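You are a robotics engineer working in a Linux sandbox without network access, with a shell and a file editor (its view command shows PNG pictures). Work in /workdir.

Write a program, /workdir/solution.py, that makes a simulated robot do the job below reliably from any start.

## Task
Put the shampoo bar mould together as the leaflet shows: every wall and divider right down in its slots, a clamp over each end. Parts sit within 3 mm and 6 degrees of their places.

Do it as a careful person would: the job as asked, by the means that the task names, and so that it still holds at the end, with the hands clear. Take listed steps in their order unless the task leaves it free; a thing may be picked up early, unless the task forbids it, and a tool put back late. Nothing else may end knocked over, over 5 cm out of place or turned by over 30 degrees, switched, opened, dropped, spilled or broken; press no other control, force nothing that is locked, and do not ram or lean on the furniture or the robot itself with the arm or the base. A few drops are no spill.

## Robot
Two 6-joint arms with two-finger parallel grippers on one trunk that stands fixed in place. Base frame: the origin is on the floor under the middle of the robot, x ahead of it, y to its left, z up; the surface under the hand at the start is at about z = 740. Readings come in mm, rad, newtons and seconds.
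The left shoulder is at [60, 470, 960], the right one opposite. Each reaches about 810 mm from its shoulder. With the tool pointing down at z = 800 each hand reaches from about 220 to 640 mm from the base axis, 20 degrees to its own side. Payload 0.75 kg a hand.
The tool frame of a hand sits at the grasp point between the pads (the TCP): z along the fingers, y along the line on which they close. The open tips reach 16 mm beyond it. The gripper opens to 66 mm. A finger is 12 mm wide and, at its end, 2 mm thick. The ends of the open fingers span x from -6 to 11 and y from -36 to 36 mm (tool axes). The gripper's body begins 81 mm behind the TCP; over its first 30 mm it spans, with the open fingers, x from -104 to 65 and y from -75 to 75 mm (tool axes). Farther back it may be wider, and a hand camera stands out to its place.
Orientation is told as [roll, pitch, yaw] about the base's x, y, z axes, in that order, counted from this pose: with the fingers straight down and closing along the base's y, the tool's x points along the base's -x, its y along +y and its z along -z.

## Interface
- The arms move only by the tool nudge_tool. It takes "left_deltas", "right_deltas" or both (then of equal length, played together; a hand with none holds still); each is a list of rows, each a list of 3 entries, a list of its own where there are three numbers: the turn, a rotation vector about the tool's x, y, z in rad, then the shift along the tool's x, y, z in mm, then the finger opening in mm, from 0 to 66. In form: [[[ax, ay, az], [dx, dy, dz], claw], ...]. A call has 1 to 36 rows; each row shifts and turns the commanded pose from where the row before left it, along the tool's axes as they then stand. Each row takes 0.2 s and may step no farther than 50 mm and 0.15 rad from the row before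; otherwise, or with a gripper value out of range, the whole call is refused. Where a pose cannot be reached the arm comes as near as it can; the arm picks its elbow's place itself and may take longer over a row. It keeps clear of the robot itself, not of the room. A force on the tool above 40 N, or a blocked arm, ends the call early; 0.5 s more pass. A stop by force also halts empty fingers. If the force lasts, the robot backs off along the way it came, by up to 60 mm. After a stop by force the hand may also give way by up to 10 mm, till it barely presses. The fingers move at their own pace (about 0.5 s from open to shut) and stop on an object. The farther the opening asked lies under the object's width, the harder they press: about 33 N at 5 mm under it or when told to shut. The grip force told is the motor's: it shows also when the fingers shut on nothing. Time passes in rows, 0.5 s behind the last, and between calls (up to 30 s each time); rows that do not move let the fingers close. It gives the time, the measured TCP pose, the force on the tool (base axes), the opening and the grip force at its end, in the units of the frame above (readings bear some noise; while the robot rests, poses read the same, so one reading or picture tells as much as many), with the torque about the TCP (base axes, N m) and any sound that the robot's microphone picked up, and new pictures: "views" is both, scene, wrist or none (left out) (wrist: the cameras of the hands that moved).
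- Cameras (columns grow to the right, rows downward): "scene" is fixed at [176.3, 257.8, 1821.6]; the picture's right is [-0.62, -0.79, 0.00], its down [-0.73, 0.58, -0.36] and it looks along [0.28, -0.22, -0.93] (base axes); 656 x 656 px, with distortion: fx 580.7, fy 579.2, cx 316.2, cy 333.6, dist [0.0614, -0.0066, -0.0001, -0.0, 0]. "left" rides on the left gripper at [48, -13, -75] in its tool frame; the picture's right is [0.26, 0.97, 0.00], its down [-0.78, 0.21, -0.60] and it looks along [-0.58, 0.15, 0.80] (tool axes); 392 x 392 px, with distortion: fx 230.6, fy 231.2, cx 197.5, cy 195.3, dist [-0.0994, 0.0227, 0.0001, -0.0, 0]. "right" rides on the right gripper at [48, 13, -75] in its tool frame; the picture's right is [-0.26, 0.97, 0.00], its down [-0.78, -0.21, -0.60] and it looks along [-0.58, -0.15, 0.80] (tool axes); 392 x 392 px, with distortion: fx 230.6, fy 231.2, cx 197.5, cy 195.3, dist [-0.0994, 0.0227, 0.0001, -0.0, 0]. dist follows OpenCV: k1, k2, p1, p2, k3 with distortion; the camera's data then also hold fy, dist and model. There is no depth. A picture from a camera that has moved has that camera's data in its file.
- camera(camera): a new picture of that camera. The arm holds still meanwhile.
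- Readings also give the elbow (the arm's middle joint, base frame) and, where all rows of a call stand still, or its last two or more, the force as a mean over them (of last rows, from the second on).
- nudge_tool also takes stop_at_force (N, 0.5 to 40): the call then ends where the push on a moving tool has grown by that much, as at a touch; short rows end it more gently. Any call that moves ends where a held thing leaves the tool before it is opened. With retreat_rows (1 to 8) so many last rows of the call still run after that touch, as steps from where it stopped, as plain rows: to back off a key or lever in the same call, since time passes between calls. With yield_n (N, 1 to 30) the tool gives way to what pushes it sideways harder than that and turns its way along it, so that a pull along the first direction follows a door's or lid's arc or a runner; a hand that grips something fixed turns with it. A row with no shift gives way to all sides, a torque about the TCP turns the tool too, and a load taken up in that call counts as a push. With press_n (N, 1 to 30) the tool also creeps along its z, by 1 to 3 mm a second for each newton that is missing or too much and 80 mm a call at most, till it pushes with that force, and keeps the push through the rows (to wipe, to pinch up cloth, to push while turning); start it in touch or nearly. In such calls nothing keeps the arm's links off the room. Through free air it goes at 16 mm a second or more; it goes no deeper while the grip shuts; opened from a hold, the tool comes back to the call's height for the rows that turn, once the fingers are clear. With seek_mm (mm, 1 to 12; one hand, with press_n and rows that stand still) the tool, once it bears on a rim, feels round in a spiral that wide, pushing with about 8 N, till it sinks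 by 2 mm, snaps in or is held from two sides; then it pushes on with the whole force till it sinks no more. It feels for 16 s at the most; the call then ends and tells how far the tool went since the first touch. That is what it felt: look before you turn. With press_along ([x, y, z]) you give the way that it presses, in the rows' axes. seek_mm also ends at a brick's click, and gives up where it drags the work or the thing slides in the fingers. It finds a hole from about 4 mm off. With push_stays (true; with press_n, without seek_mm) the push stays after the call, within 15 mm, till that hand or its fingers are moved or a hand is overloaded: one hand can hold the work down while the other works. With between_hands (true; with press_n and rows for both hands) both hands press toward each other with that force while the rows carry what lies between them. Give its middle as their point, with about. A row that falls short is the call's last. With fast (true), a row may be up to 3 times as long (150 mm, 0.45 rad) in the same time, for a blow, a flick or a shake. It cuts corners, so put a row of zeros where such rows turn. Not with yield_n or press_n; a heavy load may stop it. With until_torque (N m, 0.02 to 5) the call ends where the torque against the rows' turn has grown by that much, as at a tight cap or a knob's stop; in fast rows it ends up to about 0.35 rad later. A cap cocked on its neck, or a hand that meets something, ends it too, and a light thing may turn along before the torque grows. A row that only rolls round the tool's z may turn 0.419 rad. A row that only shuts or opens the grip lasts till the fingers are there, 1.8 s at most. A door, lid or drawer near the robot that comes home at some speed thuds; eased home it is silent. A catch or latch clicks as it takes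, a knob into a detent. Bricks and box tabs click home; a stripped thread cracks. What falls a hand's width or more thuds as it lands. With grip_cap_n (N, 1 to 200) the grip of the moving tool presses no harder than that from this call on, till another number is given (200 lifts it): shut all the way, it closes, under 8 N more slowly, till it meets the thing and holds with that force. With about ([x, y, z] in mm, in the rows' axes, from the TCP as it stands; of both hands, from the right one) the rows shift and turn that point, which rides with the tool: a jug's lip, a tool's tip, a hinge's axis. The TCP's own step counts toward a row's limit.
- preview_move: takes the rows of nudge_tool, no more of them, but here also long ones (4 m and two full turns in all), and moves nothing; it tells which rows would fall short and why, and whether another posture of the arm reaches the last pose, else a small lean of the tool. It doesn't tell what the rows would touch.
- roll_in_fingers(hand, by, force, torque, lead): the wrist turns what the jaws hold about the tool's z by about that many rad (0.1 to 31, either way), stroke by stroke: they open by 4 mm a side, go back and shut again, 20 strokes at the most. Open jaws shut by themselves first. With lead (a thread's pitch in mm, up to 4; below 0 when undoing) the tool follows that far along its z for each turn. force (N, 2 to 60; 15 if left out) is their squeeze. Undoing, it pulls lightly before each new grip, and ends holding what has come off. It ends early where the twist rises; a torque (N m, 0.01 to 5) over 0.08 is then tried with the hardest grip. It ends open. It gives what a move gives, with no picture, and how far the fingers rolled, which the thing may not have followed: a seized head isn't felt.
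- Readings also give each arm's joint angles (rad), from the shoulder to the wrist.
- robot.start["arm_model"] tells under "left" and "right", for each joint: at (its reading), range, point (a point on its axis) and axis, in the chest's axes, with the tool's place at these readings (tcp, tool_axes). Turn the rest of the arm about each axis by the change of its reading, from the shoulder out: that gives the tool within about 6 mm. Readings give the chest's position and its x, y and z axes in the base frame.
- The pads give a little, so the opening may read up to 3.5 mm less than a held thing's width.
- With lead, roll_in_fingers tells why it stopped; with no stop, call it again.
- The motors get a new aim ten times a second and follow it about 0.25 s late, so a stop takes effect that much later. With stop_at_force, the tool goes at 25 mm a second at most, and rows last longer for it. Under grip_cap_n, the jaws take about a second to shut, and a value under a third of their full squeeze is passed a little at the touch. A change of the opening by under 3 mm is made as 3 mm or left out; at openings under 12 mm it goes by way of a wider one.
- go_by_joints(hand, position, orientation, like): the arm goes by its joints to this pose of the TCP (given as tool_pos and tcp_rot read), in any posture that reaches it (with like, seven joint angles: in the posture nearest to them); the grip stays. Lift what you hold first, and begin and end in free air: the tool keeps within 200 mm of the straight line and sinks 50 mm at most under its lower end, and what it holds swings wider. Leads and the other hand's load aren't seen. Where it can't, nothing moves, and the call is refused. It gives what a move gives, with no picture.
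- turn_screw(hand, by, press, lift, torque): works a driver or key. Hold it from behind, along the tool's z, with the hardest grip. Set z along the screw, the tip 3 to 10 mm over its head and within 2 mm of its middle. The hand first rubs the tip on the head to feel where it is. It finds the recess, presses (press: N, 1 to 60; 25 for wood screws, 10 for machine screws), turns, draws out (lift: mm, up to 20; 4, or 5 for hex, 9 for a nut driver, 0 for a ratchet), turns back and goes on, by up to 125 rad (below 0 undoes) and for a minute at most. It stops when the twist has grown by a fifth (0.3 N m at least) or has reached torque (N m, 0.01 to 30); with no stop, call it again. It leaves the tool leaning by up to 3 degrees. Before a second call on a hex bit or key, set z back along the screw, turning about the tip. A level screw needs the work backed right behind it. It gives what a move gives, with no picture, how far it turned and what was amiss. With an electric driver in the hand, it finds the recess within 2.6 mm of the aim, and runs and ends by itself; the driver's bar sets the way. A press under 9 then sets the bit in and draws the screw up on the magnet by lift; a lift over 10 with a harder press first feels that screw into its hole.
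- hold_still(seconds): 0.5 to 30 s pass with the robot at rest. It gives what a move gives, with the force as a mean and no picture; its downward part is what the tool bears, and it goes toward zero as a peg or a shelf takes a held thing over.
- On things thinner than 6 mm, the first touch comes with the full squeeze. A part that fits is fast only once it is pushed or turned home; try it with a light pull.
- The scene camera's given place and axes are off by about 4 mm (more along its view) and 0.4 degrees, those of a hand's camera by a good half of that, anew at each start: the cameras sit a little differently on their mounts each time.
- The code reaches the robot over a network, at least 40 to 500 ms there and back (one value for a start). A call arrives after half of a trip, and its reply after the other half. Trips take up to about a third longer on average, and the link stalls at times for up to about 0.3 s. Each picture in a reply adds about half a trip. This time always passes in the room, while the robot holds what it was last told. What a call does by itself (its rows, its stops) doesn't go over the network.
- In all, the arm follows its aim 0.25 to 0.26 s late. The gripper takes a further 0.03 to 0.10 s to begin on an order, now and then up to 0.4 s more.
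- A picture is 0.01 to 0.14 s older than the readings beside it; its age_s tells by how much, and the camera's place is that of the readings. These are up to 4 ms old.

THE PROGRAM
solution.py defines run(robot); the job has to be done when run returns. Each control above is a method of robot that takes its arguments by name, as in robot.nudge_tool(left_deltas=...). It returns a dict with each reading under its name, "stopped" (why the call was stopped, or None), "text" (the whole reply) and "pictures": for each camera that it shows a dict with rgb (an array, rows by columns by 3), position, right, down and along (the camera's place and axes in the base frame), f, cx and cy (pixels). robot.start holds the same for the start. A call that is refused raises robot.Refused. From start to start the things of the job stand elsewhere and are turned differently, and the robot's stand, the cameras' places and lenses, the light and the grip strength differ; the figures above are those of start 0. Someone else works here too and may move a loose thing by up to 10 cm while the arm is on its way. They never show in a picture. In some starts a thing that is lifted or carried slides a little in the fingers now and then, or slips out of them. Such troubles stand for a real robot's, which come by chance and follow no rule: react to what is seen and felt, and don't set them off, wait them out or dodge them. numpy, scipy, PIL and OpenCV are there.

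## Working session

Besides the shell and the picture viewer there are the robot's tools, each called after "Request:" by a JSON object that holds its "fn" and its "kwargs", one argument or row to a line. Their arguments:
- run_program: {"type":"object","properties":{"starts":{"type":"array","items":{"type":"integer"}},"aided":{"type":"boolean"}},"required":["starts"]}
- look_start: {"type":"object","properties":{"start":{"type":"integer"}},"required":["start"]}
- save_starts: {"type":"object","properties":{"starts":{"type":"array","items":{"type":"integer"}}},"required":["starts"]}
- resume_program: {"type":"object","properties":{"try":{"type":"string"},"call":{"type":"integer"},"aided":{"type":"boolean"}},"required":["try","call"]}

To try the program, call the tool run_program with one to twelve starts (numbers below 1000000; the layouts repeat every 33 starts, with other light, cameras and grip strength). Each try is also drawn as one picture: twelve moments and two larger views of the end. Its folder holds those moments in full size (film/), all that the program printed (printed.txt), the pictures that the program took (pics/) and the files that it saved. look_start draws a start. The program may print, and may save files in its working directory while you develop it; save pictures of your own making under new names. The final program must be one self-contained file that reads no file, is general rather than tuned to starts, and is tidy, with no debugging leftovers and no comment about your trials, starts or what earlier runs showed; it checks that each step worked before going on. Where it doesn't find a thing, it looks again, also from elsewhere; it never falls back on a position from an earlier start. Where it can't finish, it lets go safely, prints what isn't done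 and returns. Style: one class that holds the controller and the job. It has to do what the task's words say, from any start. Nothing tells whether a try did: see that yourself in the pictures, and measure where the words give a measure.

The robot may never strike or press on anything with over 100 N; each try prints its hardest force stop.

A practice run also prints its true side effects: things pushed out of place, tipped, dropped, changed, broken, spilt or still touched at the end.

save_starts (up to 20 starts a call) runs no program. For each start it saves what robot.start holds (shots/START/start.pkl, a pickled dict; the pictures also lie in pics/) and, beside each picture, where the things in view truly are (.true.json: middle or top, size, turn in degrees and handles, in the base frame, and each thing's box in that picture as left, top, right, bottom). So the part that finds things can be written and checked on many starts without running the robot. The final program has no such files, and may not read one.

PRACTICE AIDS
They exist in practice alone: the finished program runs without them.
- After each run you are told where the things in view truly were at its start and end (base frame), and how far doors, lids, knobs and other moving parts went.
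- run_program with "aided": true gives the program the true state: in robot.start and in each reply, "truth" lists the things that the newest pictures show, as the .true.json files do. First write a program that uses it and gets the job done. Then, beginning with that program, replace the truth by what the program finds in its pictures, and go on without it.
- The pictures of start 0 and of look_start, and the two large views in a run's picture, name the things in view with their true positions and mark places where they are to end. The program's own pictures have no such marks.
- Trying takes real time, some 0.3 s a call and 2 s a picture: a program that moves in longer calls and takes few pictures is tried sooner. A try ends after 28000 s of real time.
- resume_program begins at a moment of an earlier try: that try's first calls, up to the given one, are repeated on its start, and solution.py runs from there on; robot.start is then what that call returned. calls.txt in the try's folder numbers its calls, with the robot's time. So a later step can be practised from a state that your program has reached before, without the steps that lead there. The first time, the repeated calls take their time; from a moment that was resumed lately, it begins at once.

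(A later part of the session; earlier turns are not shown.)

```bash
cd /workdir && cat src/a_geom.py src/b_arm.py src/c_parts.py
```

```text
"""Puts the shampoo bar mould together.

Lengths are in mm and angles in rad. Poses are 4 x 4 matrices. The things on the bench are box models whose
edges are fitted to the pictures; the arms are steered in joint space, where their play can be allowed for.
"""
import itertools
from types import SimpleNamespace as NS

import cv2
import numpy as np
from scipy.linalg import block_diag
from scipy.spatial.transform import Rotation


# ---------------------------------------------------------------- poses

def rot(v):
    return cv2.Rodrigues(np.asarray(v, float))[0]


def rotvec(R):
    return Rotation.from_matrix(R).as_rotvec()


def frame(p=(0, 0, 0), r=(0, 0, 0)):
    """The pose at the place p, turned by the matrix or rotation vector r."""
    T, r = np.eye(4), np.asarray(r, float)
    T[:3, :3] = r if r.ndim == 2 else rot(r)
    T[:3, 3] = p
    return T


def flat(x, y, z, yaw=0.0):
    return frame((x, y, z), (0, 0, yaw))


def yaw_of(T):
    return np.arctan2(T[1, 0], T[0, 0])


def wrap(angle, period=2 * np.pi):
    return (angle + period / 2) % period - period / 2


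def inv(T):
    return frame(-T[:3, :3].T @ T[:3, 3], T[:3, :3].T)


def apply(T, points):
    return np.asarray(points, float) @ T[:3, :3].T + T[:3, 3]


def twist(d):
    return frame(d[:3], d[3:])


def untwist(T):
    return np.r_[T[:3, 3], rotvec(T[:3, :3])]


def blend(A, B, share):
    return A @ twist(share * untwist(inv(A) @ B))


def shifted(T, shift):
    return frame(T[:3, 3] + shift, T[:3, :3])


def turned(point, turn):
    """The motion that turns about a point."""
    return frame(point, turn) @ frame(-np.asarray(point, float))


# ---------------------------------------------------------------- arms

HANDS = ('left', 'right')
SIDE = {'left': 1, 'right': -1}
OTHER = {'left': 'right', 'right': 'left'}
UPPER_ARM, FOREARM, HAND = np.array([59.55, 0, 300]), 300.0, 199.7
# The elbow is kept well bent, since a straight arm reads its own friction as a great force.
JOINT_RANGE = np.array([[-3.0, -1.75, 0.56, -1.5, 0.2, -3.0], [3.0, 1.215, 3.0, 1.5, 2.17, 3.0]])
COMMAND_RANGE = np.array([[-3.04, -1.8, 0.205, -3.0, 0.1, -3.04], [3.04, 1.2205, 3.1, 3.0, 2.19, 3.04]])
JOINT_PLAY = np.array([2.8, 15, 7.5, 2.5, 2.5, 3]) * 1e-3
FINGERS_DOWN = np.diag([-1.0, 1, -1])
FINGER_TIP = 16.0
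TRAVEL_Z = 905.0
# The front edge and the top of the deck on which the arms stand.
DECK_X, DECK_Z = 200.0, 845.0
# Balls (x, y, z, radius) that enclose a hand and its cameras.
HAND_BALLS = np.array([(0, 0, -5, 38), (0, 0, -50, 55), (-70, 0, -100, 42), (40, 0, -95, 35), (0, 45, -95, 35),
                       (0, -45, -95, 35), (0, 0, -150, 55), (0, 0, -200, 45)], float)


def shoulder(hand):
    return np.array([60, 470 * SIDE[hand], 960.0])


def forward(hand, q):
    s = -SIDE[hand]
    waist, forearm = rot((0, 0, s * q[0])), rot((0, q[1] + q[2], 0))
    wrist = shoulder(hand) + waist @ (rot((0, q[1], 0)) @ UPPER_ARM + FOREARM * forearm[:, 2])
    R = waist @ forearm @ rot((0, 0, s * q[3])) @ rot((0, q[4], 0)) @ rot((0, 0, s * q[5]))
    return frame(wrist + HAND * R[:, 2], R)


def wrist_of(T):
    return T[:3, 3] - HAND * T[:3, 2]


def arm_balls(hand, T):
    """Balls that enclose the whole arm with its tool at T."""
    q = inverse(hand, T)
    elbow = shoulder(hand) + rot((0, 0, -SIDE[hand] * q[0])) @ rot((0, q[1], 0)) @ UPPER_ARM
    links = np.vstack([np.linspace(shoulder(hand), elbow, 9), np.linspace(elbow, wrist_of(T), 9)])
    return np.vstack([np.c_[links, np.full(len(links), 52)], np.c_[apply(T, HAND_BALLS[:, :3]), HAND_BALLS[:, 3]]])


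def deck_room(T):
    """How far a hand at T is from the robot's deck."""
    x, _, z = apply(T, HAND_BALLS[:, :3]).T
    return (np.hypot(np.maximum(x - DECK_X, 0), np.maximum(z - DECK_Z, 0)) - HAND_BALLS[:, 3]).min()


def bearing(hand, T):
    return np.arctan2(*(T[:3, 3] - shoulder(hand))[1::-1])


def inverse(hand, T):
    """The joint angles for a tool pose, elbow up; beyond its reach the arm points that way."""
    s, upper = -SIDE[hand], np.linalg.norm(UPPER_ARM)
    x, y, z = wrist_of(T) - shoulder(hand)
    bend = np.arccos(np.clip((x * x + y * y + z * z - upper ** 2 - FOREARM ** 2) / (2 * upper * FOREARM), -1, 1))
    pitch = np.arctan2(np.hypot(x, y), z) - np.arctan2(FOREARM * np.sin(bend), upper + FOREARM * np.cos(bend))
    kink, waist = np.arctan2(UPPER_ARM[0], UPPER_ARM[2]), np.arctan2(y, x)
    W = (rot((0, 0, waist)) @ rot((0, pitch + bend, 0))).T @ T[:3, :3]
    return np.array([s * waist, pitch - kink, bend + kink, s * np.arctan2(W[1, 2], W[0, 2]),
                     np.arccos(np.clip(W[2, 2], -1, 1)), s * np.arctan2(W[2, 1], -W[2, 0])])


def joint_room(q):
    """How far the joints are from their nearest limit."""
    return min((q - JOINT_RANGE[0]).min(), (JOINT_RANGE[1] - q).min())


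def joint_rates(hand, q):
    """How the tool shifts and turns with each joint."""
    back = inv(forward(hand, q))
    return np.stack([untwist(back @ forward(hand, q + 1e-4 * e)) / 1e-4 for e in np.eye(6)], 1)


def usual_sag(q):
    """By how much the command differs from the reading of joints that bear the arm's weight."""
    return np.array([0, -0.028 * np.sin(q[1] + 0.2), -0.008, 0, 0, 0])


def pose_distance(A, B):
    d = untwist(inv(A) @ B)
    return np.linalg.norm(d[:3]) + 100 * np.linalg.norm(d[3:])


def strain(q):
    """A cost for postures near the limits, where the arm is hard to steer finely."""
    room = joint_room(q)
    return 100.0 - room if room < 0.03 else 4 * max(0, 0.25 - room) + 2 * max(0, 0.55 - q[4])


def hold(tips, lean):
    """The tool's pose with its fingertips at a point, closing along y and leaning toward -x, where its camera is."""
    return frame(tips, (0, -lean, 0)) @ frame(r=FINGERS_DOWN) @ frame((0, 0, -FINGER_TIP))


# ---------------------------------------------------------------- the things

TABLE_Z = 740.0
# Other things stand on the bench beside the boards, beyond this x and this y to either side, up to this z.
CLUTTER_X, CLUTTER_Y, CLUTTER_Z = 400.0, 440.0, 830.0
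TABLE, BROWN, TAN, WHITE, BOARD, STEEL, BLACK, ROBOT = range(8)
# Each material's lightness, red against blue, and green against both, as logarithms.
COLOURS = np.array([[0, .03, .04], [-.6, .75, -.04], [-.05, .75, .1], [.15, .03, 0], [-.9, -.08, 0], [0, 0, 0],
                    [-1.5, 0, 0], [-1.5, 0, 0]])
OPPONENT = np.array([[.33, .34, .33], [1, 0, -1], [-.5, 1, -.5]])


def inside(boxes, points):
    return ((points[..., None, :] > boxes[:, 0]) & (points[..., None, :] < boxes[:, 1])).all(-1).any(-1)


def shape(boxes, materials, step=1.5):
    """A union of boxes (x0, x1, y0, y1, z0, z1), with points along its outer edges."""
    boxes, materials = np.array(boxes, float).reshape(-1, 3, 2).transpose(0, 2, 1), np.broadcast_to(materials, len(boxes))
    points, along, lines, eye = [np.zeros((0, 3))], [np.zeros((0, 3))], [], np.eye(3)
    for (lo, hi), a in itertools.product(boxes[materials != ROBOT], range(3)):
        b, c = (a + 1) % 3, (a + 2) % 3
        count = max(1, round((hi[a] - lo[a]) / step))
        for u, v in itertools.product((lo[b], hi[b]), (lo[c], hi[c])):
            X = np.outer(lo[a] + (np.arange(count) + .5) / count * (hi[a] - lo[a]) + 1e-3, eye[a]) + u * eye[b] + v * eye[c]
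            filled = sum(inside(boxes, X + .1 * (s * eye[b] + t * eye[c])).astype(int) for s in (-1, 1) for t in (-1, 1))
            points.append(X[filled % 2 == 1])
            along.append(np.tile(eye[a], (len(points[-1]), 1)))
            lines += [(a, u, v)] * len(points[-1])
    return NS(boxes=boxes, materials=materials, points=np.vstack(points), along=np.vstack(along),
              line=np.unique(np.reshape(lines, (-1, 3)), axis=0, return_inverse=True)[1].ravel(), step=step)


def lands(length, slots, y, z):
    """The boxes between slots (middle, width) across a plate, which are wider at their upper mouth."""
    boxes = []
    for flare, heights in ((0, (z[0], z[1] - 2.5)), (1.8, (z[1] - 2.5, z[1]))):
        xs = [-length / 2] + [middle + s * (width + flare) / 2 for middle, width in slots for s in (-1, 1)] + [length / 2]
        boxes += [(a, b, *y, *heights) for a, b in zip(xs[::2], xs[1::2])]
    return boxes


def part_kind(name, size, boxes, materials, depth, leads, offsets, grip=24):
    """A kind of part: how deep it goes in, how far each end leads as it enters, and where it may be gripped."""
    foot = np.array([0, 0, -size[2] / 2])
    return NS(name=name, length=size[0], thick=size[1], height=size[2], shape=shape(boxes, materials), depth=depth,
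              leads=leads, offsets=offsets, grip=grip, foot=foot, corners=foot + np.outer((-.5, .5), (size[0], 0, 0)))


DIVIDERS_AT, ENDS_AT, SIDES_AT = (-60, -20, 20, 60), 105, 56
THIN_SLOTS = [(x, 4.7) for x in DIVIDERS_AT]
# A part's x runs along it and its z is up; the slots of a wall face its +y.
SIDE_WALL = part_kind('side wall', (240, 12, 62), [(-120, 120, -6, 1, -31, 31)]
                      + lands(240, [(-ENDS_AT, 10.7)] + THIN_SLOTS + [(ENDS_AT, 10.7)], (1, 6), (-31, 31)),
                      TAN, depth=12, leads=(-2.0, 1.2), offsets=(0, 40, -40))
END_WALL = part_kind('end wall', (108, 10, 50), [(-54, 54, -5, 0, -25, 25)] + lands(108, [(0, 4.7)], (0, 5), (-25, 25)),
                     TAN, depth=50, leads=(-1.2, 1.2), offsets=(0, 14, 26, -14, -26))
LONG_DIVIDER = part_kind('long divider', (209, 4, 50), [(-104.5, 104.5, -2, 2, -25, -1)] + lands(209, THIN_SLOTS, (-2, 2), (-1, 25)),
                         WHITE, depth=50, leads=(-1.8, 1.5), offsets=(0, 40, -40))
SHORT_DIVIDER = part_kind('short divider', (109, 4, 62),
                          [(-54.5, 54.5, -2, 2, -5.5, 31), (-54.5, -2.35, -2, 2, -31, -5.5), (2.35, 54.5, -2, 2, -31, -5.5)],
                          WHITE, depth=50, leads=(-1.5, 1.5), offsets=(16, 26, -16, -26))
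CLAMP = part_kind('clamp', (134, 14, 46),
                  [(-66.2, 66.2, -7, 7, 3.9, 6.7), (-66.2, -63.2, -7, 7, -22.8, 3.9), (63.2, 66.2, -7, 7, -22.8, 3.9)]
                  + [(-x, x, -y, y, 6.7, 23) for x, y in ((6.9, 1.4), (5.8, 3.9), (3.9, 5.8), (1.4, 6.9))],
                  [STEEL] * 3 + [BLACK] * 4, depth=27, leads=(1.5, -1.2), offsets=(0,), grip=14.5)
KNOB = np.array([0, 0, 15.5])
# The ways (roll, pitch) in which a clamp may rest: on its feet, on its side or on its back, level or with one end on something.
CLAMP_RESTS = [(0, 0), (np.pi / 2, 0), (0, 0.25), (np.pi, 0), (np.pi, 0.3), (0, 0.55)] + [(np.pi / 2, s) for s in (0.3, -0.3, 0.6, -0.6)]
# The camera's side and the hand's lean for grips on the knob of a lying clamp: those that can stand it up, and others.
LEANING, UPRIGHT = ((1, 0.87), (-1, 0.65)), tuple(itertools.product((1, -1), (0, 0.3, -0.25)))

BASE = shape([(-135, 135, -78, 78, 0, 12), (-135, 135, -48.8, 48.8, 12, 24)]
             + [(-135, 135, y, y + 14.8, 12, 24) for y in (-78, 63.2)]
             + [(x, x + 14, y, y + 14.4, 12, 24) for x in (-135, 121) for y in (-63.2, 48.8)], BROWN)
# How far from its middle the base's friction acts.
BASE_RADIUS = 110
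# The fingers go down a little outside a rim's middle, which brings the inner one into the middle of the groove.
RIM_AT, RIM_WIDTH, BLOCK_AT, BLOCK_WIDTH = 72.5, 15.6, -100, 22
PARTS_BOARD = shape([(-142.5, 142.5, -132.5, 132.5, 0, 9), (-48, 48, -111, -89, 9, 38)], BOARD)
# The parts in the holders of each hand's board, whose y runs away from the robot.
HOLDERS = {'left': [(SIDE_WALL, 0, -35), (SIDE_WALL, 0, 30), (LONG_DIVIDER, 0, 100)],
           'right': [(END_WALL, x, 100) for x in (-72, 72)] + [(SHORT_DIVIDER, x, y) for y in (-35, 30) for x in (-72, 72)]}
# The leaflet's steps: the hand, the kind of part, and the poses on the base of which it is to take one.
STEPS = ([('left', SIDE_WALL, [flat(0, s * SIDES_AT, 43, np.pi * (s > 0))]) for s in (1, -1)]
         + [('right', END_WALL, [flat(s * ENDS_AT, 0, 49, s * np.pi / 2)]) for s in (1, -1)]
         + [('left', LONG_DIVIDER, [flat(0, 0, 49, yaw) for yaw in (0, np.pi)])]
         + [('right', SHORT_DIVIDER, [flat(x, 0, 55, s * np.pi / 2) for s in (1, -1)]) for x in DIVIDERS_AT[::-1]]
         + [(hand, CLAMP, [flat(-SIDE[hand] * ENDS_AT, 0, 70, s * np.pi / 2) for s in (1, -1)]) for hand in HANDS[::-1]])
# A part enters tilted, with one corner this much lower than the other, since the slots have no lead-in along it.
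STAGGER = 7.0
# Shifts along and across a part for further tries at its slots, and for freeing it where it catches in them.
DITHERS = ((0, 0), (0, 0), (1, 0), (-1, 0), (0, 1), (0, -1))
WIGGLES = ((2.5, 0), (-2.5, 0), (0, 2.5), (0, -2.5), (4.5, 0), (-4.5, 0))
# While its second corner still rests on top, it is pushed further along and that corner is swept across the slot.
SWEEPS = ((1.3, (2.5, -2.5, 0)), (2.3, (-4, 4, 0)))
WORK_YAW, TRIES = -0.9, 5
# How far a part may have to tilt in its holder for an arm to reach it: with ease, as a rule, and at the most.
EASY_TILT, FAIR_TILT, MOST_TILT = 0.1, 0.165, 0.27


def gripper(opening):
    """Roughly what a hand hides."""
    fingers = [(-7, 9, *sorted((s * opening / 2, s * (opening / 2 + thick))), z - 27, z)
               for s in (-1, 1) for thick, z in ((10, 16), (25, -11), (36, -38))]
    return shape(fingers + [(-104, 65, -45, 45, -220, -78), (-30, 30, -70, 70, -110, -65)], ROBOT)


def body(shape_, local, parent=None, **more):
    """Something with a pose on its parent; doubt tells how sure that is, and home is its pose in a holder or in its slots."""
    return NS(**{'shape': shape_, 'local': local, 'parent': parent, 'found': True, 'doubt': 0.7, 'home': None, **more})


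def world(b):
    return b.local if b.parent is None else world(b.parent) @ b.local


def attach(b, parent):
    b.local, b.parent = world(b) if parent is None else inv(world(parent)) @ world(b), parent


def root(b):
    return b if b.parent is None else root(b.parent)


def rides_on(b, carrier):
    return b is not None and (b is carrier or rides_on(b.parent, carrier))


def loose(shape_, **more):
    """A body that stands free on the bench and has yet to be found."""
    return body(shape_, np.eye(4), found=False, doubt=5.0, **more)


def level_freedom(b, shift, turn, sway=0.0):
    """The twists of a body that slides about on the bench, and that may also rise and tilt by a share of that."""
    back = world(b)[:3, :3].T
    return block_diag(shift * back * [1, 1, sway], turn * back * [sway, sway, 1])


def footed_freedom(kind, spreads):
    """The twists of a part that leans about its lower edge."""
    S = np.diag(np.array(spreads, float))
    S[1, 3] = -S[3, 3] * kind.height / 2
    return S


def drag_lever(poses, points):
    """The most torque, for each newton of friction, that it takes at each of these points to slide the base through the poses."""
    steps = np.array([untwist(inv(A) @ B)[[0, 1, 5]] * [1, 1, BASE_RADIUS] for A, B in zip(poses, poses[1:])])
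    ahead, aside, round_ = (steps / (np.linalg.norm(steps, axis=1, keepdims=True) + 1)).T
    return np.abs(BASE_RADIUS * round_ - points[:, :1] * aside + points[:, 1:] * ahead).max(1)


def on_table(T):
    return flat(T[0, 3], T[1, 3], TABLE_Z, yaw_of(T))


def upright(part):
    """A part's pose without the sideways lean that its holder allows."""
    T = world(part)
    return T @ turned(part.kind.foot, (-np.arctan2(T[2, 1], T[2, 2]), 0, 0))


def stands(part):
    return world(part)[2, 2] > 0.9


def clamp_grip(turn, tips, side, lean):
    """The tool's pose on a lying clamp, closing along it and leaning toward its knob, with the camera on either side."""
    return flat(0, 0, 0, turn) @ frame(tips, [(0, -side, 0), (0, 0, 1), (-side, 0, 0)]) @ hold((0, 0, 0), side * lean) @ frame((-3, 0, 0))


def knob_grips(T, leans):
    """Grips with level jaws on the knob of a clamp that has fallen and lies at T."""
    return [NS(grip=clamp_grip(np.arctan2(-T[2, 0], T[2, 1]), (0, 6 * np.sin(lean) - 4, 9.7 + 6 * np.cos(lean)), side, lean),
               width=CLAMP.thick, seat=None) for side, lean in leans]


def leg_grips():
    """Grips on a clamp's legs by which it can be turned from its back onto its side."""
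    return [NS(grip=clamp_grip(turn, (x, 0, -9), side, -0.8), width=3, seat=None)
            for turn in (0, np.pi) for x in (-64.7, 64.7) for side in (1, -1)]


def require(condition, complaint):
    if not condition:
        raise RuntimeError(complaint)
```

```bash
cd /workdir && cat src/d_vis.py
```

```text
# ---------------------------------------------------------------- seeing

FINGER_OPENINGS = (4, 30, 66)
# The two fingers in the left hand's picture at those openings; the right hand's picture is its mirror image.
FINGER_OUTLINES = np.array([
    [[(-9, 400), (-9, 180), (50, 163), (198, 141), (196, 160), (144, 400)],
     [(207, 400), (201, 162), (208, 145), (330, 226), (400, 236), (400, 400)]],
    [[(-9, 400), (-9, 154), (25, 160), (166, 134), (166, 152), (74, 400)],
     [(250, 400), (229, 173), (238, 152), (360, 232), (400, 238), (400, 400)]],
    [[(-9, 400), (-9, 135), (10, 133), (122, 123), (122, 148), (10, 400)],
     [(304, 400), (266, 182), (277, 163), (380, 220), (400, 220), (400, 400)]]], float)
# The edges of the open fingers that bound them in that picture, from end to end in the tool's frame.
FINGER_EDGES = np.array([[(12.4, -49.1, -8.6), (8.3, -35.6, 16.1)], [(7.1, -33.5, 16.2), (-2.2, -33.4, 16.2)],
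                         [(-2.2, -33.6, 16.3), (-5.9, -33.6, -26.3)], [(8.5, 33.9, 16.2), (12.2, 50.5, -8.4)],
                         [(-2.2, 32.9, 16.3), (6.7, 32.9, 16.3)], [(-8.5, 33.0, -16.7), (-2.2, 33.3, 16.2)]])
LINE_POINTS, LINE_POWER = 10, 0.6


def project(picture, X):
    xy = X[..., :2] / np.maximum(X[..., 2:], 1e-3)
    r2 = np.minimum((xy * xy).sum(-1, keepdims=True), 3.0)
    k1, k2 = picture['dist'][:2]
    return xy * (1 + r2 * (k1 + r2 * k2)) * [picture['f'], picture['fy']] + [picture['cx'], picture['cy']]


def unproject(picture, uv):
    xy = seen = (uv - [picture['cx'], picture['cy']]) / [picture['f'], picture['fy']]
    k1, k2 = picture['dist'][:2]
    for _ in range(8):
        r2 = (xy * xy).sum(-1, keepdims=True)
        xy = seen / (1 + r2 * (k1 + r2 * k2))
    return np.concatenate([xy, np.ones_like(xy[..., :1])], -1)


def camera_pose(picture):
    U, _, V = np.linalg.svd(np.array([picture['right'], picture['down'], picture['along']], float).T)
    return frame(picture['position'], U @ V)


def make_view(picture, camera, hand=None, opening=0.0):
    """A picture with its camera's body and with a mask over the hand's own fingers."""
    mask = np.zeros(picture['rgb'].shape[:2], np.uint8)
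    if hand:
        outlines = np.tensordot([np.interp(opening, FINGER_OPENINGS, e) for e in np.eye(3)], FINGER_OUTLINES, 1)
        if hand == 'right':
            outlines[..., 0] = 2 * picture['cx'] - outlines[..., 0]
        for outline in outlines:
            cv2.fillPoly(mask, [outline.round().astype(np.int32)], 1)
        mask = cv2.dilate(mask, np.ones((9, 9), np.uint8))
    return NS(picture=picture, camera=camera, image=picture['rgb'].astype(np.float32), mask=mask.astype(np.float32))


def unmasked(view):
    return NS(**{**vars(view), 'mask': 0 * view.mask})


def sample(image, uv):
    grid = uv.reshape(len(uv), -1, 2).astype(np.float32)
    values = cv2.remap(image, grid[..., 0], grid[..., 1], cv2.INTER_LINEAR, borderMode=cv2.BORDER_REPLICATE)
    return values.reshape(uv.shape[:-1] + image.shape[2:])


def cast(origin, rays, bodies):
    """What each ray meets first: how far along it, the material, the face's normal and the body's index."""
    far = np.where(rays[:, 2] < -1e-6, (TABLE_Z - 6 - origin[2]) / np.minimum(rays[:, 2], -1e-6), 1e6)
    material, normal, owner = np.full(len(rays), TABLE), np.tile([0., 0, 1], (len(rays), 1)), np.full(len(rays), -1)
    for i, b in enumerate(bodies):
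        T = world(b)
        boxes, d = b.shape.boxes - apply(inv(T), origin), rays @ T[:3, :3]
        rate = 1 / np.where(np.abs(d) < 1e-9, 1e-9, d)
        t1, t2 = boxes[:, 0].min(0) * rate, boxes[:, 1].max(0) * rate
        k = np.flatnonzero(np.maximum(np.minimum(t1, t2).max(1), 0) < np.maximum(t1, t2).min(1))
        t1, t2 = boxes[:, 0] * rate[k, None], boxes[:, 1] * rate[k, None]
        entry = np.minimum(t1, t2)
        near = entry.max(2)
        near[(near > np.maximum(t1, t2).min(2)) | (near < 0)] = np.inf
        n = np.flatnonzero(near.min(1) < far[k])
        k, box = k[n], near[n].argmin(1)
        axis = entry[n, box].argmax(1)
        far[k], material[k], owner[k] = near[n, box], b.shape.materials[box], i
        normal[k] = -T[:3, :3].T[axis] * np.sign(d[k, axis])[:, None]
    return far, material, normal, owner


def visible_edges(view, bodies, spacing=3.0):
    """Points on the model edges that a view should show, with the change of colour to expect across each."""
    picture, camera = view.picture, world(view.camera)
    to_camera, eye = inv(camera), camera[:3, 3]
    X, along, owner, line = [], [], [], []
    for i, b in enumerate(bodies):
        T = world(b)
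        P, A = apply(T, b.shape.points), b.shape.along @ T[:3, :3].T
        length = np.linalg.norm(pixels(view, P + A * b.shape.step) - pixels(view, P), axis=1)
        k = in_sight(view, P) & (np.arange(len(P)) * .618034 % 1 < length / spacing)
        X.append(P[k])
        along.append(A[k])
        owner.append(np.full(k.sum(), i))
        line.append(b.shape.line[k] + 1000 * i)
    X, along, owner, line = np.vstack(X), np.vstack(along), np.concatenate(owner), np.concatenate(line)
    k = cast(eye, X - eye, bodies)[0] > 1 - 1.0 / np.linalg.norm(X - eye, axis=1)
    X, along, owner, line = X[k], along[k], owner[k], line[k]
    C = apply(to_camera, X)
    uv = project(picture, C)
    tangent = project(picture, apply(to_camera, X + .5 * along)) - uv
    across = tangent[:, ::-1] * [1, -1] / (np.linalg.norm(tangent, axis=1, keepdims=True) + 1e-9)
    rays1, rays2 = [unproject(picture, uv + s * across) @ camera[:3, :3].T for s in (-1.2, 1.2)]
    (far1, m1, n1, o1), (far2, m2, n2, o2) = cast(eye, rays1, bodies), cast(eye, rays2, bodies)
    alike = (m1 == m2) & (np.abs((n1 * n2).sum(1)) > .9)
    drop = ((rays1 * far1[:, None] - rays2 * far2[:, None]) * n1).sum(1) * alike
    k = (~alike | (np.abs(drop) > 2)) & (np.minimum(far1, far2) > .93 * C[:, 2]) & ((o1 == owner) | (o2 == owner))
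    k &= np.minimum(m1, m2) < BLACK
    change = COLOURS[m2] - COLOURS[m1]
    change[:, 0] += .3 * (np.abs(n2[:, 2]) - np.abs(n1[:, 2]) - np.sign(drop))
    # The points of one line share their errors, so a long line counts for less than its length.
    weight = np.minimum(1, LINE_POINTS / np.bincount(line[k], minlength=1)[line[k]]) ** LINE_POWER
    return NS(X=X[k], owner=owner[k], uv=uv[k], across=across[k], change=change[k], same=(m1 == m2)[k], weight=weight,
              shiny=((m1 == STEEL) | (m2 == STEEL))[k])


def log_colour(rgb):
    return np.log(rgb + 8) @ OPPONENT.T.astype(np.float32)


def true_mount(picture, mount, hand):
    """A camera's pose on its tool, put right by where the open fingers show, dark against what is behind them."""
    X = np.linspace(FINGER_EDGES[:, 0], FINGER_EDGES[:, 1], 11, axis=1)[:, 1:-1] * [1, SIDE[hand], 1]
    along = np.diff(project(picture, apply(inv(mount), X[:, ::8])), axis=1)[:, None]
    outward = SIDE[hand] * along[..., ::-1] * [1, -1] / np.linalg.norm(along, axis=-1, keepdims=True)
    light, best = cv2.GaussianBlur(log_colour(picture['rgb'].astype(np.float32))[..., 0], (0, 0), .8), np.zeros(3)
    for pitch in (.8, .15):
        shifts = best + pitch * (np.indices((19, 19, 19)).reshape(3, -1).T - 9)
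        uv = project(picture, apply(inv(mount), X[:, :, None] - shifts))
        step = sample(light, np.vstack(uv + 1.2 * outward)) - sample(light, np.vstack(uv - 1.2 * outward))
        best = shifts[np.argmax(np.tanh(step / .6).mean(0) - 2e-4 * (shifts ** 2).sum(1))]
    return shifted(mount, best)


def edge_score(edges, step):
    """How well changes of colour, some for each edge point, agree with what is expected there (0 to 1)."""
    expected = edges.change
    light, hue = step[..., 0], np.linalg.norm(expected[:, 1:], axis=1, keepdims=True)
    by_hue = np.einsum('nsk,nk->ns', step[..., 1:], expected[:, 1:]) / np.maximum(hue, .1)
    sure = np.clip(np.abs(expected[:, :1]) / .5, 0, 1) * np.where(edges.shiny, .3, 1)[:, None]
    by_light = np.abs(light) * np.where(light * expected[:, :1] > 0, 1, 1 - sure)
    neutral = np.exp(-(step[..., 1] / (.25 + .5 * np.abs(light))) ** 2) * np.where(edges.same, .6, 1)[:, None]
    return np.where(hue > .4, np.tanh(np.maximum(by_hue, 0) / .3), np.tanh(by_light / .25) * neutral)


def match_edges(view, edges, reach):
    """The likeliest picture edges within reach pixels across each model edge: their offsets and scores."""
    s = np.arange(-reach - 2, reach + 2.1, .5)
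    tangent = edges.across[:, ::-1] * [1, -1]
    grid = (edges.uv[:, None, None] + s[:, None, None] * edges.across[:, None, None]
            + np.array([[-1.3], [0], [1.3]]) * tangent[:, None, None])
    rgb = sample(view.image, grid).mean(2)
    colour = log_colour(rgb)
    score = edge_score(edges, (colour[:, 8:] - colour[:, :-8] + colour[:, 6:-2] - colour[:, 2:-6]) / 2)
    slope = np.linalg.norm(rgb[:, 5:-3] - rgb[:, 3:-5], axis=2)
    a, b, c = slope[:, :-2], slope[:, 1:-1], slope[:, 2:]
    peak = (b > a) & (b >= c) & (b > 4) & (sample(view.mask, grid[:, 5:-5, 1]) < .5)
    score = score[:, 1:-1] * peak
    offset = s[5:-5] + .25 * (a - c) / np.minimum(a - 2 * b + c, -1e-6) * peak
    best = np.argsort(-score, 1)[:, :3 + reach // 6]
    return np.take_along_axis(offset, best, 1), np.take_along_axis(score, best, 1)


def edge_rates(view, edges, bodies, movers):
    """How far each edge point moves in the picture for a small twist of each mover."""
    to_camera = inv(world(view.camera))
    G = np.stack([((project(view.picture, apply(to_camera, edges.X + .1 * d)) - edges.uv) * edges.across).sum(1) / .1
                  for d in np.eye(3)], 1)
    rates = []
    for mover in movers:
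        T = world(mover)
        sign = np.array([rides_on(b, mover) for b in bodies], float)[edges.owner] - rides_on(view.camera, mover)
        rates.append(sign[:, None] * np.hstack([G @ T[:3, :3], np.cross(edges.X - T[:3, 3], G) @ T[:3, :3]]))
    return np.hstack(rates)


def fit(views, bodies, free, reaches=(14, 6, 3), starts=24):
    """Moves the free bodies, each given with the twists that are one standard deviation, until the model edges lie on the pictures'.

    Each body is left with the number of its edge points that are in view (seen) and that were found (hits).
    """
    movers = [b for b, _ in free]
    sigma = block_diag(*[S[:, S.any(0)] for _, S in free])
    x, origins, rng = np.zeros(sigma.shape[1]), [b.local for b in movers], np.random.default_rng(0)
    for b in bodies:
        b.seen = b.hits = 0
    for reach in reaches:
        found = [(view, edges) for view in views for edges in [visible_edges(view, bodies)] if len(edges.X) > 2]
        if not found:
            return 0.0
        J = np.vstack([edge_rates(view, edges, bodies, movers) for view, edges in found]) @ sigma
        offset, score = map(np.vstack, zip(*[match_edges(view, edges, reach) for view, edges in found]))
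        worth = np.concatenate([edges.weight for _, edges in found])
        d = np.vstack([np.zeros(len(x)), rng.normal(size=((starts - 1) * (reach > 4), len(x)))])
        d *= np.minimum(1, .5 * reach / (np.sqrt(((d @ J.T) ** 2).mean(1, keepdims=True)) + 1e-9))
        for width in np.geomspace(max(.7, reach / 4), .7, 9):
            miss = offset - (d @ J.T)[..., None]
            w = score * np.exp(-.5 * (miss / width) ** 2)
            total = w.sum(2)
            weight = total / (total + .15) * score.max(1) * worth / max(width, .8) ** 2
            pull = (w * miss).sum(2) / (total + 1e-9) * weight
            H = (J.T * weight[:, None]) @ J + np.eye(len(x))
            d = d + np.linalg.solve(H, (pull @ J - x - d)[..., None])[..., 0]
        miss = offset - (d @ J.T)[..., None]
        merit = (score * np.exp(-.5 * miss ** 2)).max(2) @ worth - .5 * ((x + d) ** 2).sum(1)
        best = merit.argmax()
        x += d[best]
        for b, origin, step in zip(movers, origins, (sigma @ x).reshape(-1, 6)):
            b.local = origin @ twist(step)
    hit, owner = ((np.abs(miss[best]) < 1.3) & (score > .15)).any(1), np.concatenate([edges.owner for _, edges in found])
    for i, b in enumerate(bodies):
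        b.seen, b.hits = int((owner == i).sum()), int(hit[owner == i].sum())
    return merit[best]


def refit(views, bodies, b, S):
    """Fits one body anew from starts all round its pose, since other edges of it may show from there."""
    start, steps, fits = b.local, 2 * S.T[S.any(0)], []
    for step in np.vstack([np.zeros(6), steps, -steps]):
        b.local = start @ twist(step)
        fits.append((fit(views, bodies, [(b, S)], (10, 4, 3), 12), b.local))
    b.local = max(fits, key=lambda f: f[0])[1]


def pixels(view, X):
    return project(view.picture, apply(inv(world(view.camera)), X))


def pixel_size(view, point):
    return np.linalg.norm(point - world(view.camera)[:3, 3], axis=-1) / view.picture['f']


def raster(zone, pitch, z):
    """Places all over a zone (x0, x1, y0, y1)."""
    return np.mgrid[zone[0]:zone[1]:pitch, zone[2]:zone[3]:pitch, z:z + 1].reshape(3, -1).T.astype(float)


def in_sight(view, X):
    C = apply(inv(world(view.camera)), X)
    uv, size = project(view.picture, C), np.array(view.mask.shape[::-1])
    seen = (C[:, 2] > 15) & (np.hypot(C[:, 0], C[:, 1]) < 1.6 * C[:, 2]) & (uv > 4).all(1) & (uv < size - 5).all(1)
    seen[seen] = view.mask[tuple(uv[seen].round().astype(int).T[::-1])] == 0
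    return seen


def knob_likeness(view, knobs):
    """How much the picture looks at these places like a black spot of a knob's size (0 to 1; 0.4 where it cannot tell)."""
    radius, seen = 7 / pixel_size(view, knobs.mean(0)), in_sight(view, knobs)
    colour = cv2.GaussianBlur(log_colour(view.image), (0, 0), .35 * radius)
    light = colour[..., 0]
    colour -= np.median(colour[light >= np.percentile(light[view.mask == 0], 70)], 0)
    ring = [np.roll(light, np.round(1.9 * radius * np.array([np.cos(a), np.sin(a)])).astype(int), (0, 1))
            for a in np.arange(10) * np.pi / 5]
    contrast = np.tanh(np.maximum(ring - light, 0) / .4).mean(0)
    spots = contrast * np.clip(-light / .6 - .5, 0, 1) * np.clip(1.6 - 3 * np.linalg.norm(colour[..., 1:], axis=2), 0, 1)
    return np.where(seen, spots[tuple((pixels(view, knobs).T[::-1] * seen).round().astype(int))], .4)


def distinct(scores, places, apart, count):
    """The indices of the best places that lie well apart."""
    scores, best = scores.copy(), []
    while len(best) < count and scores.max() > 0:
        best.append(scores.argmax())
        scores[np.linalg.norm(places - places[best[-1]], axis=1) < apart] = 0
    return best


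def search(view, group, poses, places, pitch):
    """Tries each pose of a group's first body at each of the places; gives the best score and pose for each place."""
    scores, middle = np.zeros((len(poses), len(places))), places.mean(0)
    blur = .4 * pitch / pixel_size(view, middle)
    colour = cv2.GaussianBlur(log_colour(view.image), (0, 0), blur)
    clear = cv2.copyMakeBorder(1 - view.mask[1:-1, 1:-1], 1, 1, 1, 1, cv2.BORDER_CONSTANT, value=0)
    for k, T in enumerate(poses):
        group[0].local = shifted(T, middle)
        edges = visible_edges(unmasked(view), group, 2 + 5 * blur)
        if len(edges.X) > 7:
            uv, across = pixels(view, edges.X[:, None] + places - middle), (.7 + blur) * edges.across[:, None]
            score = edge_score(edges, sample(colour, uv + across) - sample(colour, uv - across)) * sample(clear, uv)
            scores[k] = edges.weight @ score / edges.weight.sum()
    return scores.max(0), [poses[k] for k in scores.argmax(0)]


def strange_lines(view, known):
    """The direction of the lines in a picture that no known body explains, as vectors of twice their normal's angle."""
    down, right = np.gradient(cv2.GaussianBlur(log_colour(view.image), (0, 0), .7), axis=(0, 1))
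    lines = np.dstack([(right ** 2 - down ** 2).sum(2), 2 * (right * down).sum(2)])
    lines /= (right ** 2 + down ** 2).sum(2, keepdims=True) + 1.6e-3
    lines *= cv2.copyMakeBorder(1 - view.mask[1:-1, 1:-1], 1, 1, 1, 1, cv2.BORDER_CONSTANT, value=0)[..., None]
    for point in visible_edges(view, known, 1).uv.round().astype(int).tolist():
        cv2.circle(lines, point, 2, (0, 0), -1)
    return cv2.GaussianBlur(lines, (0, 0), 1.5)


def clamp_likeness(view, lines, T, places):
    """How well the steel edges of a clamp, in the pose T shifted to each of the places, lie on lines of a picture."""
    steel = np.flatnonzero(CLAMP.shape.points[:, 2] < 7)[::9]
    X = apply(T, CLAMP.shape.points[steel])[:, None] + places
    uv = pixels(view, X)
    x, y = np.moveaxis(pixels(view, X + CLAMP.shape.along[steel, None] @ T[:3, :3].T) - uv, 2, 0)
    return ((sample(lines, uv) * np.dstack([y * y - x * x, -2 * x * y])).sum(2) / (x * x + y * y + .01)).mean(0)
```

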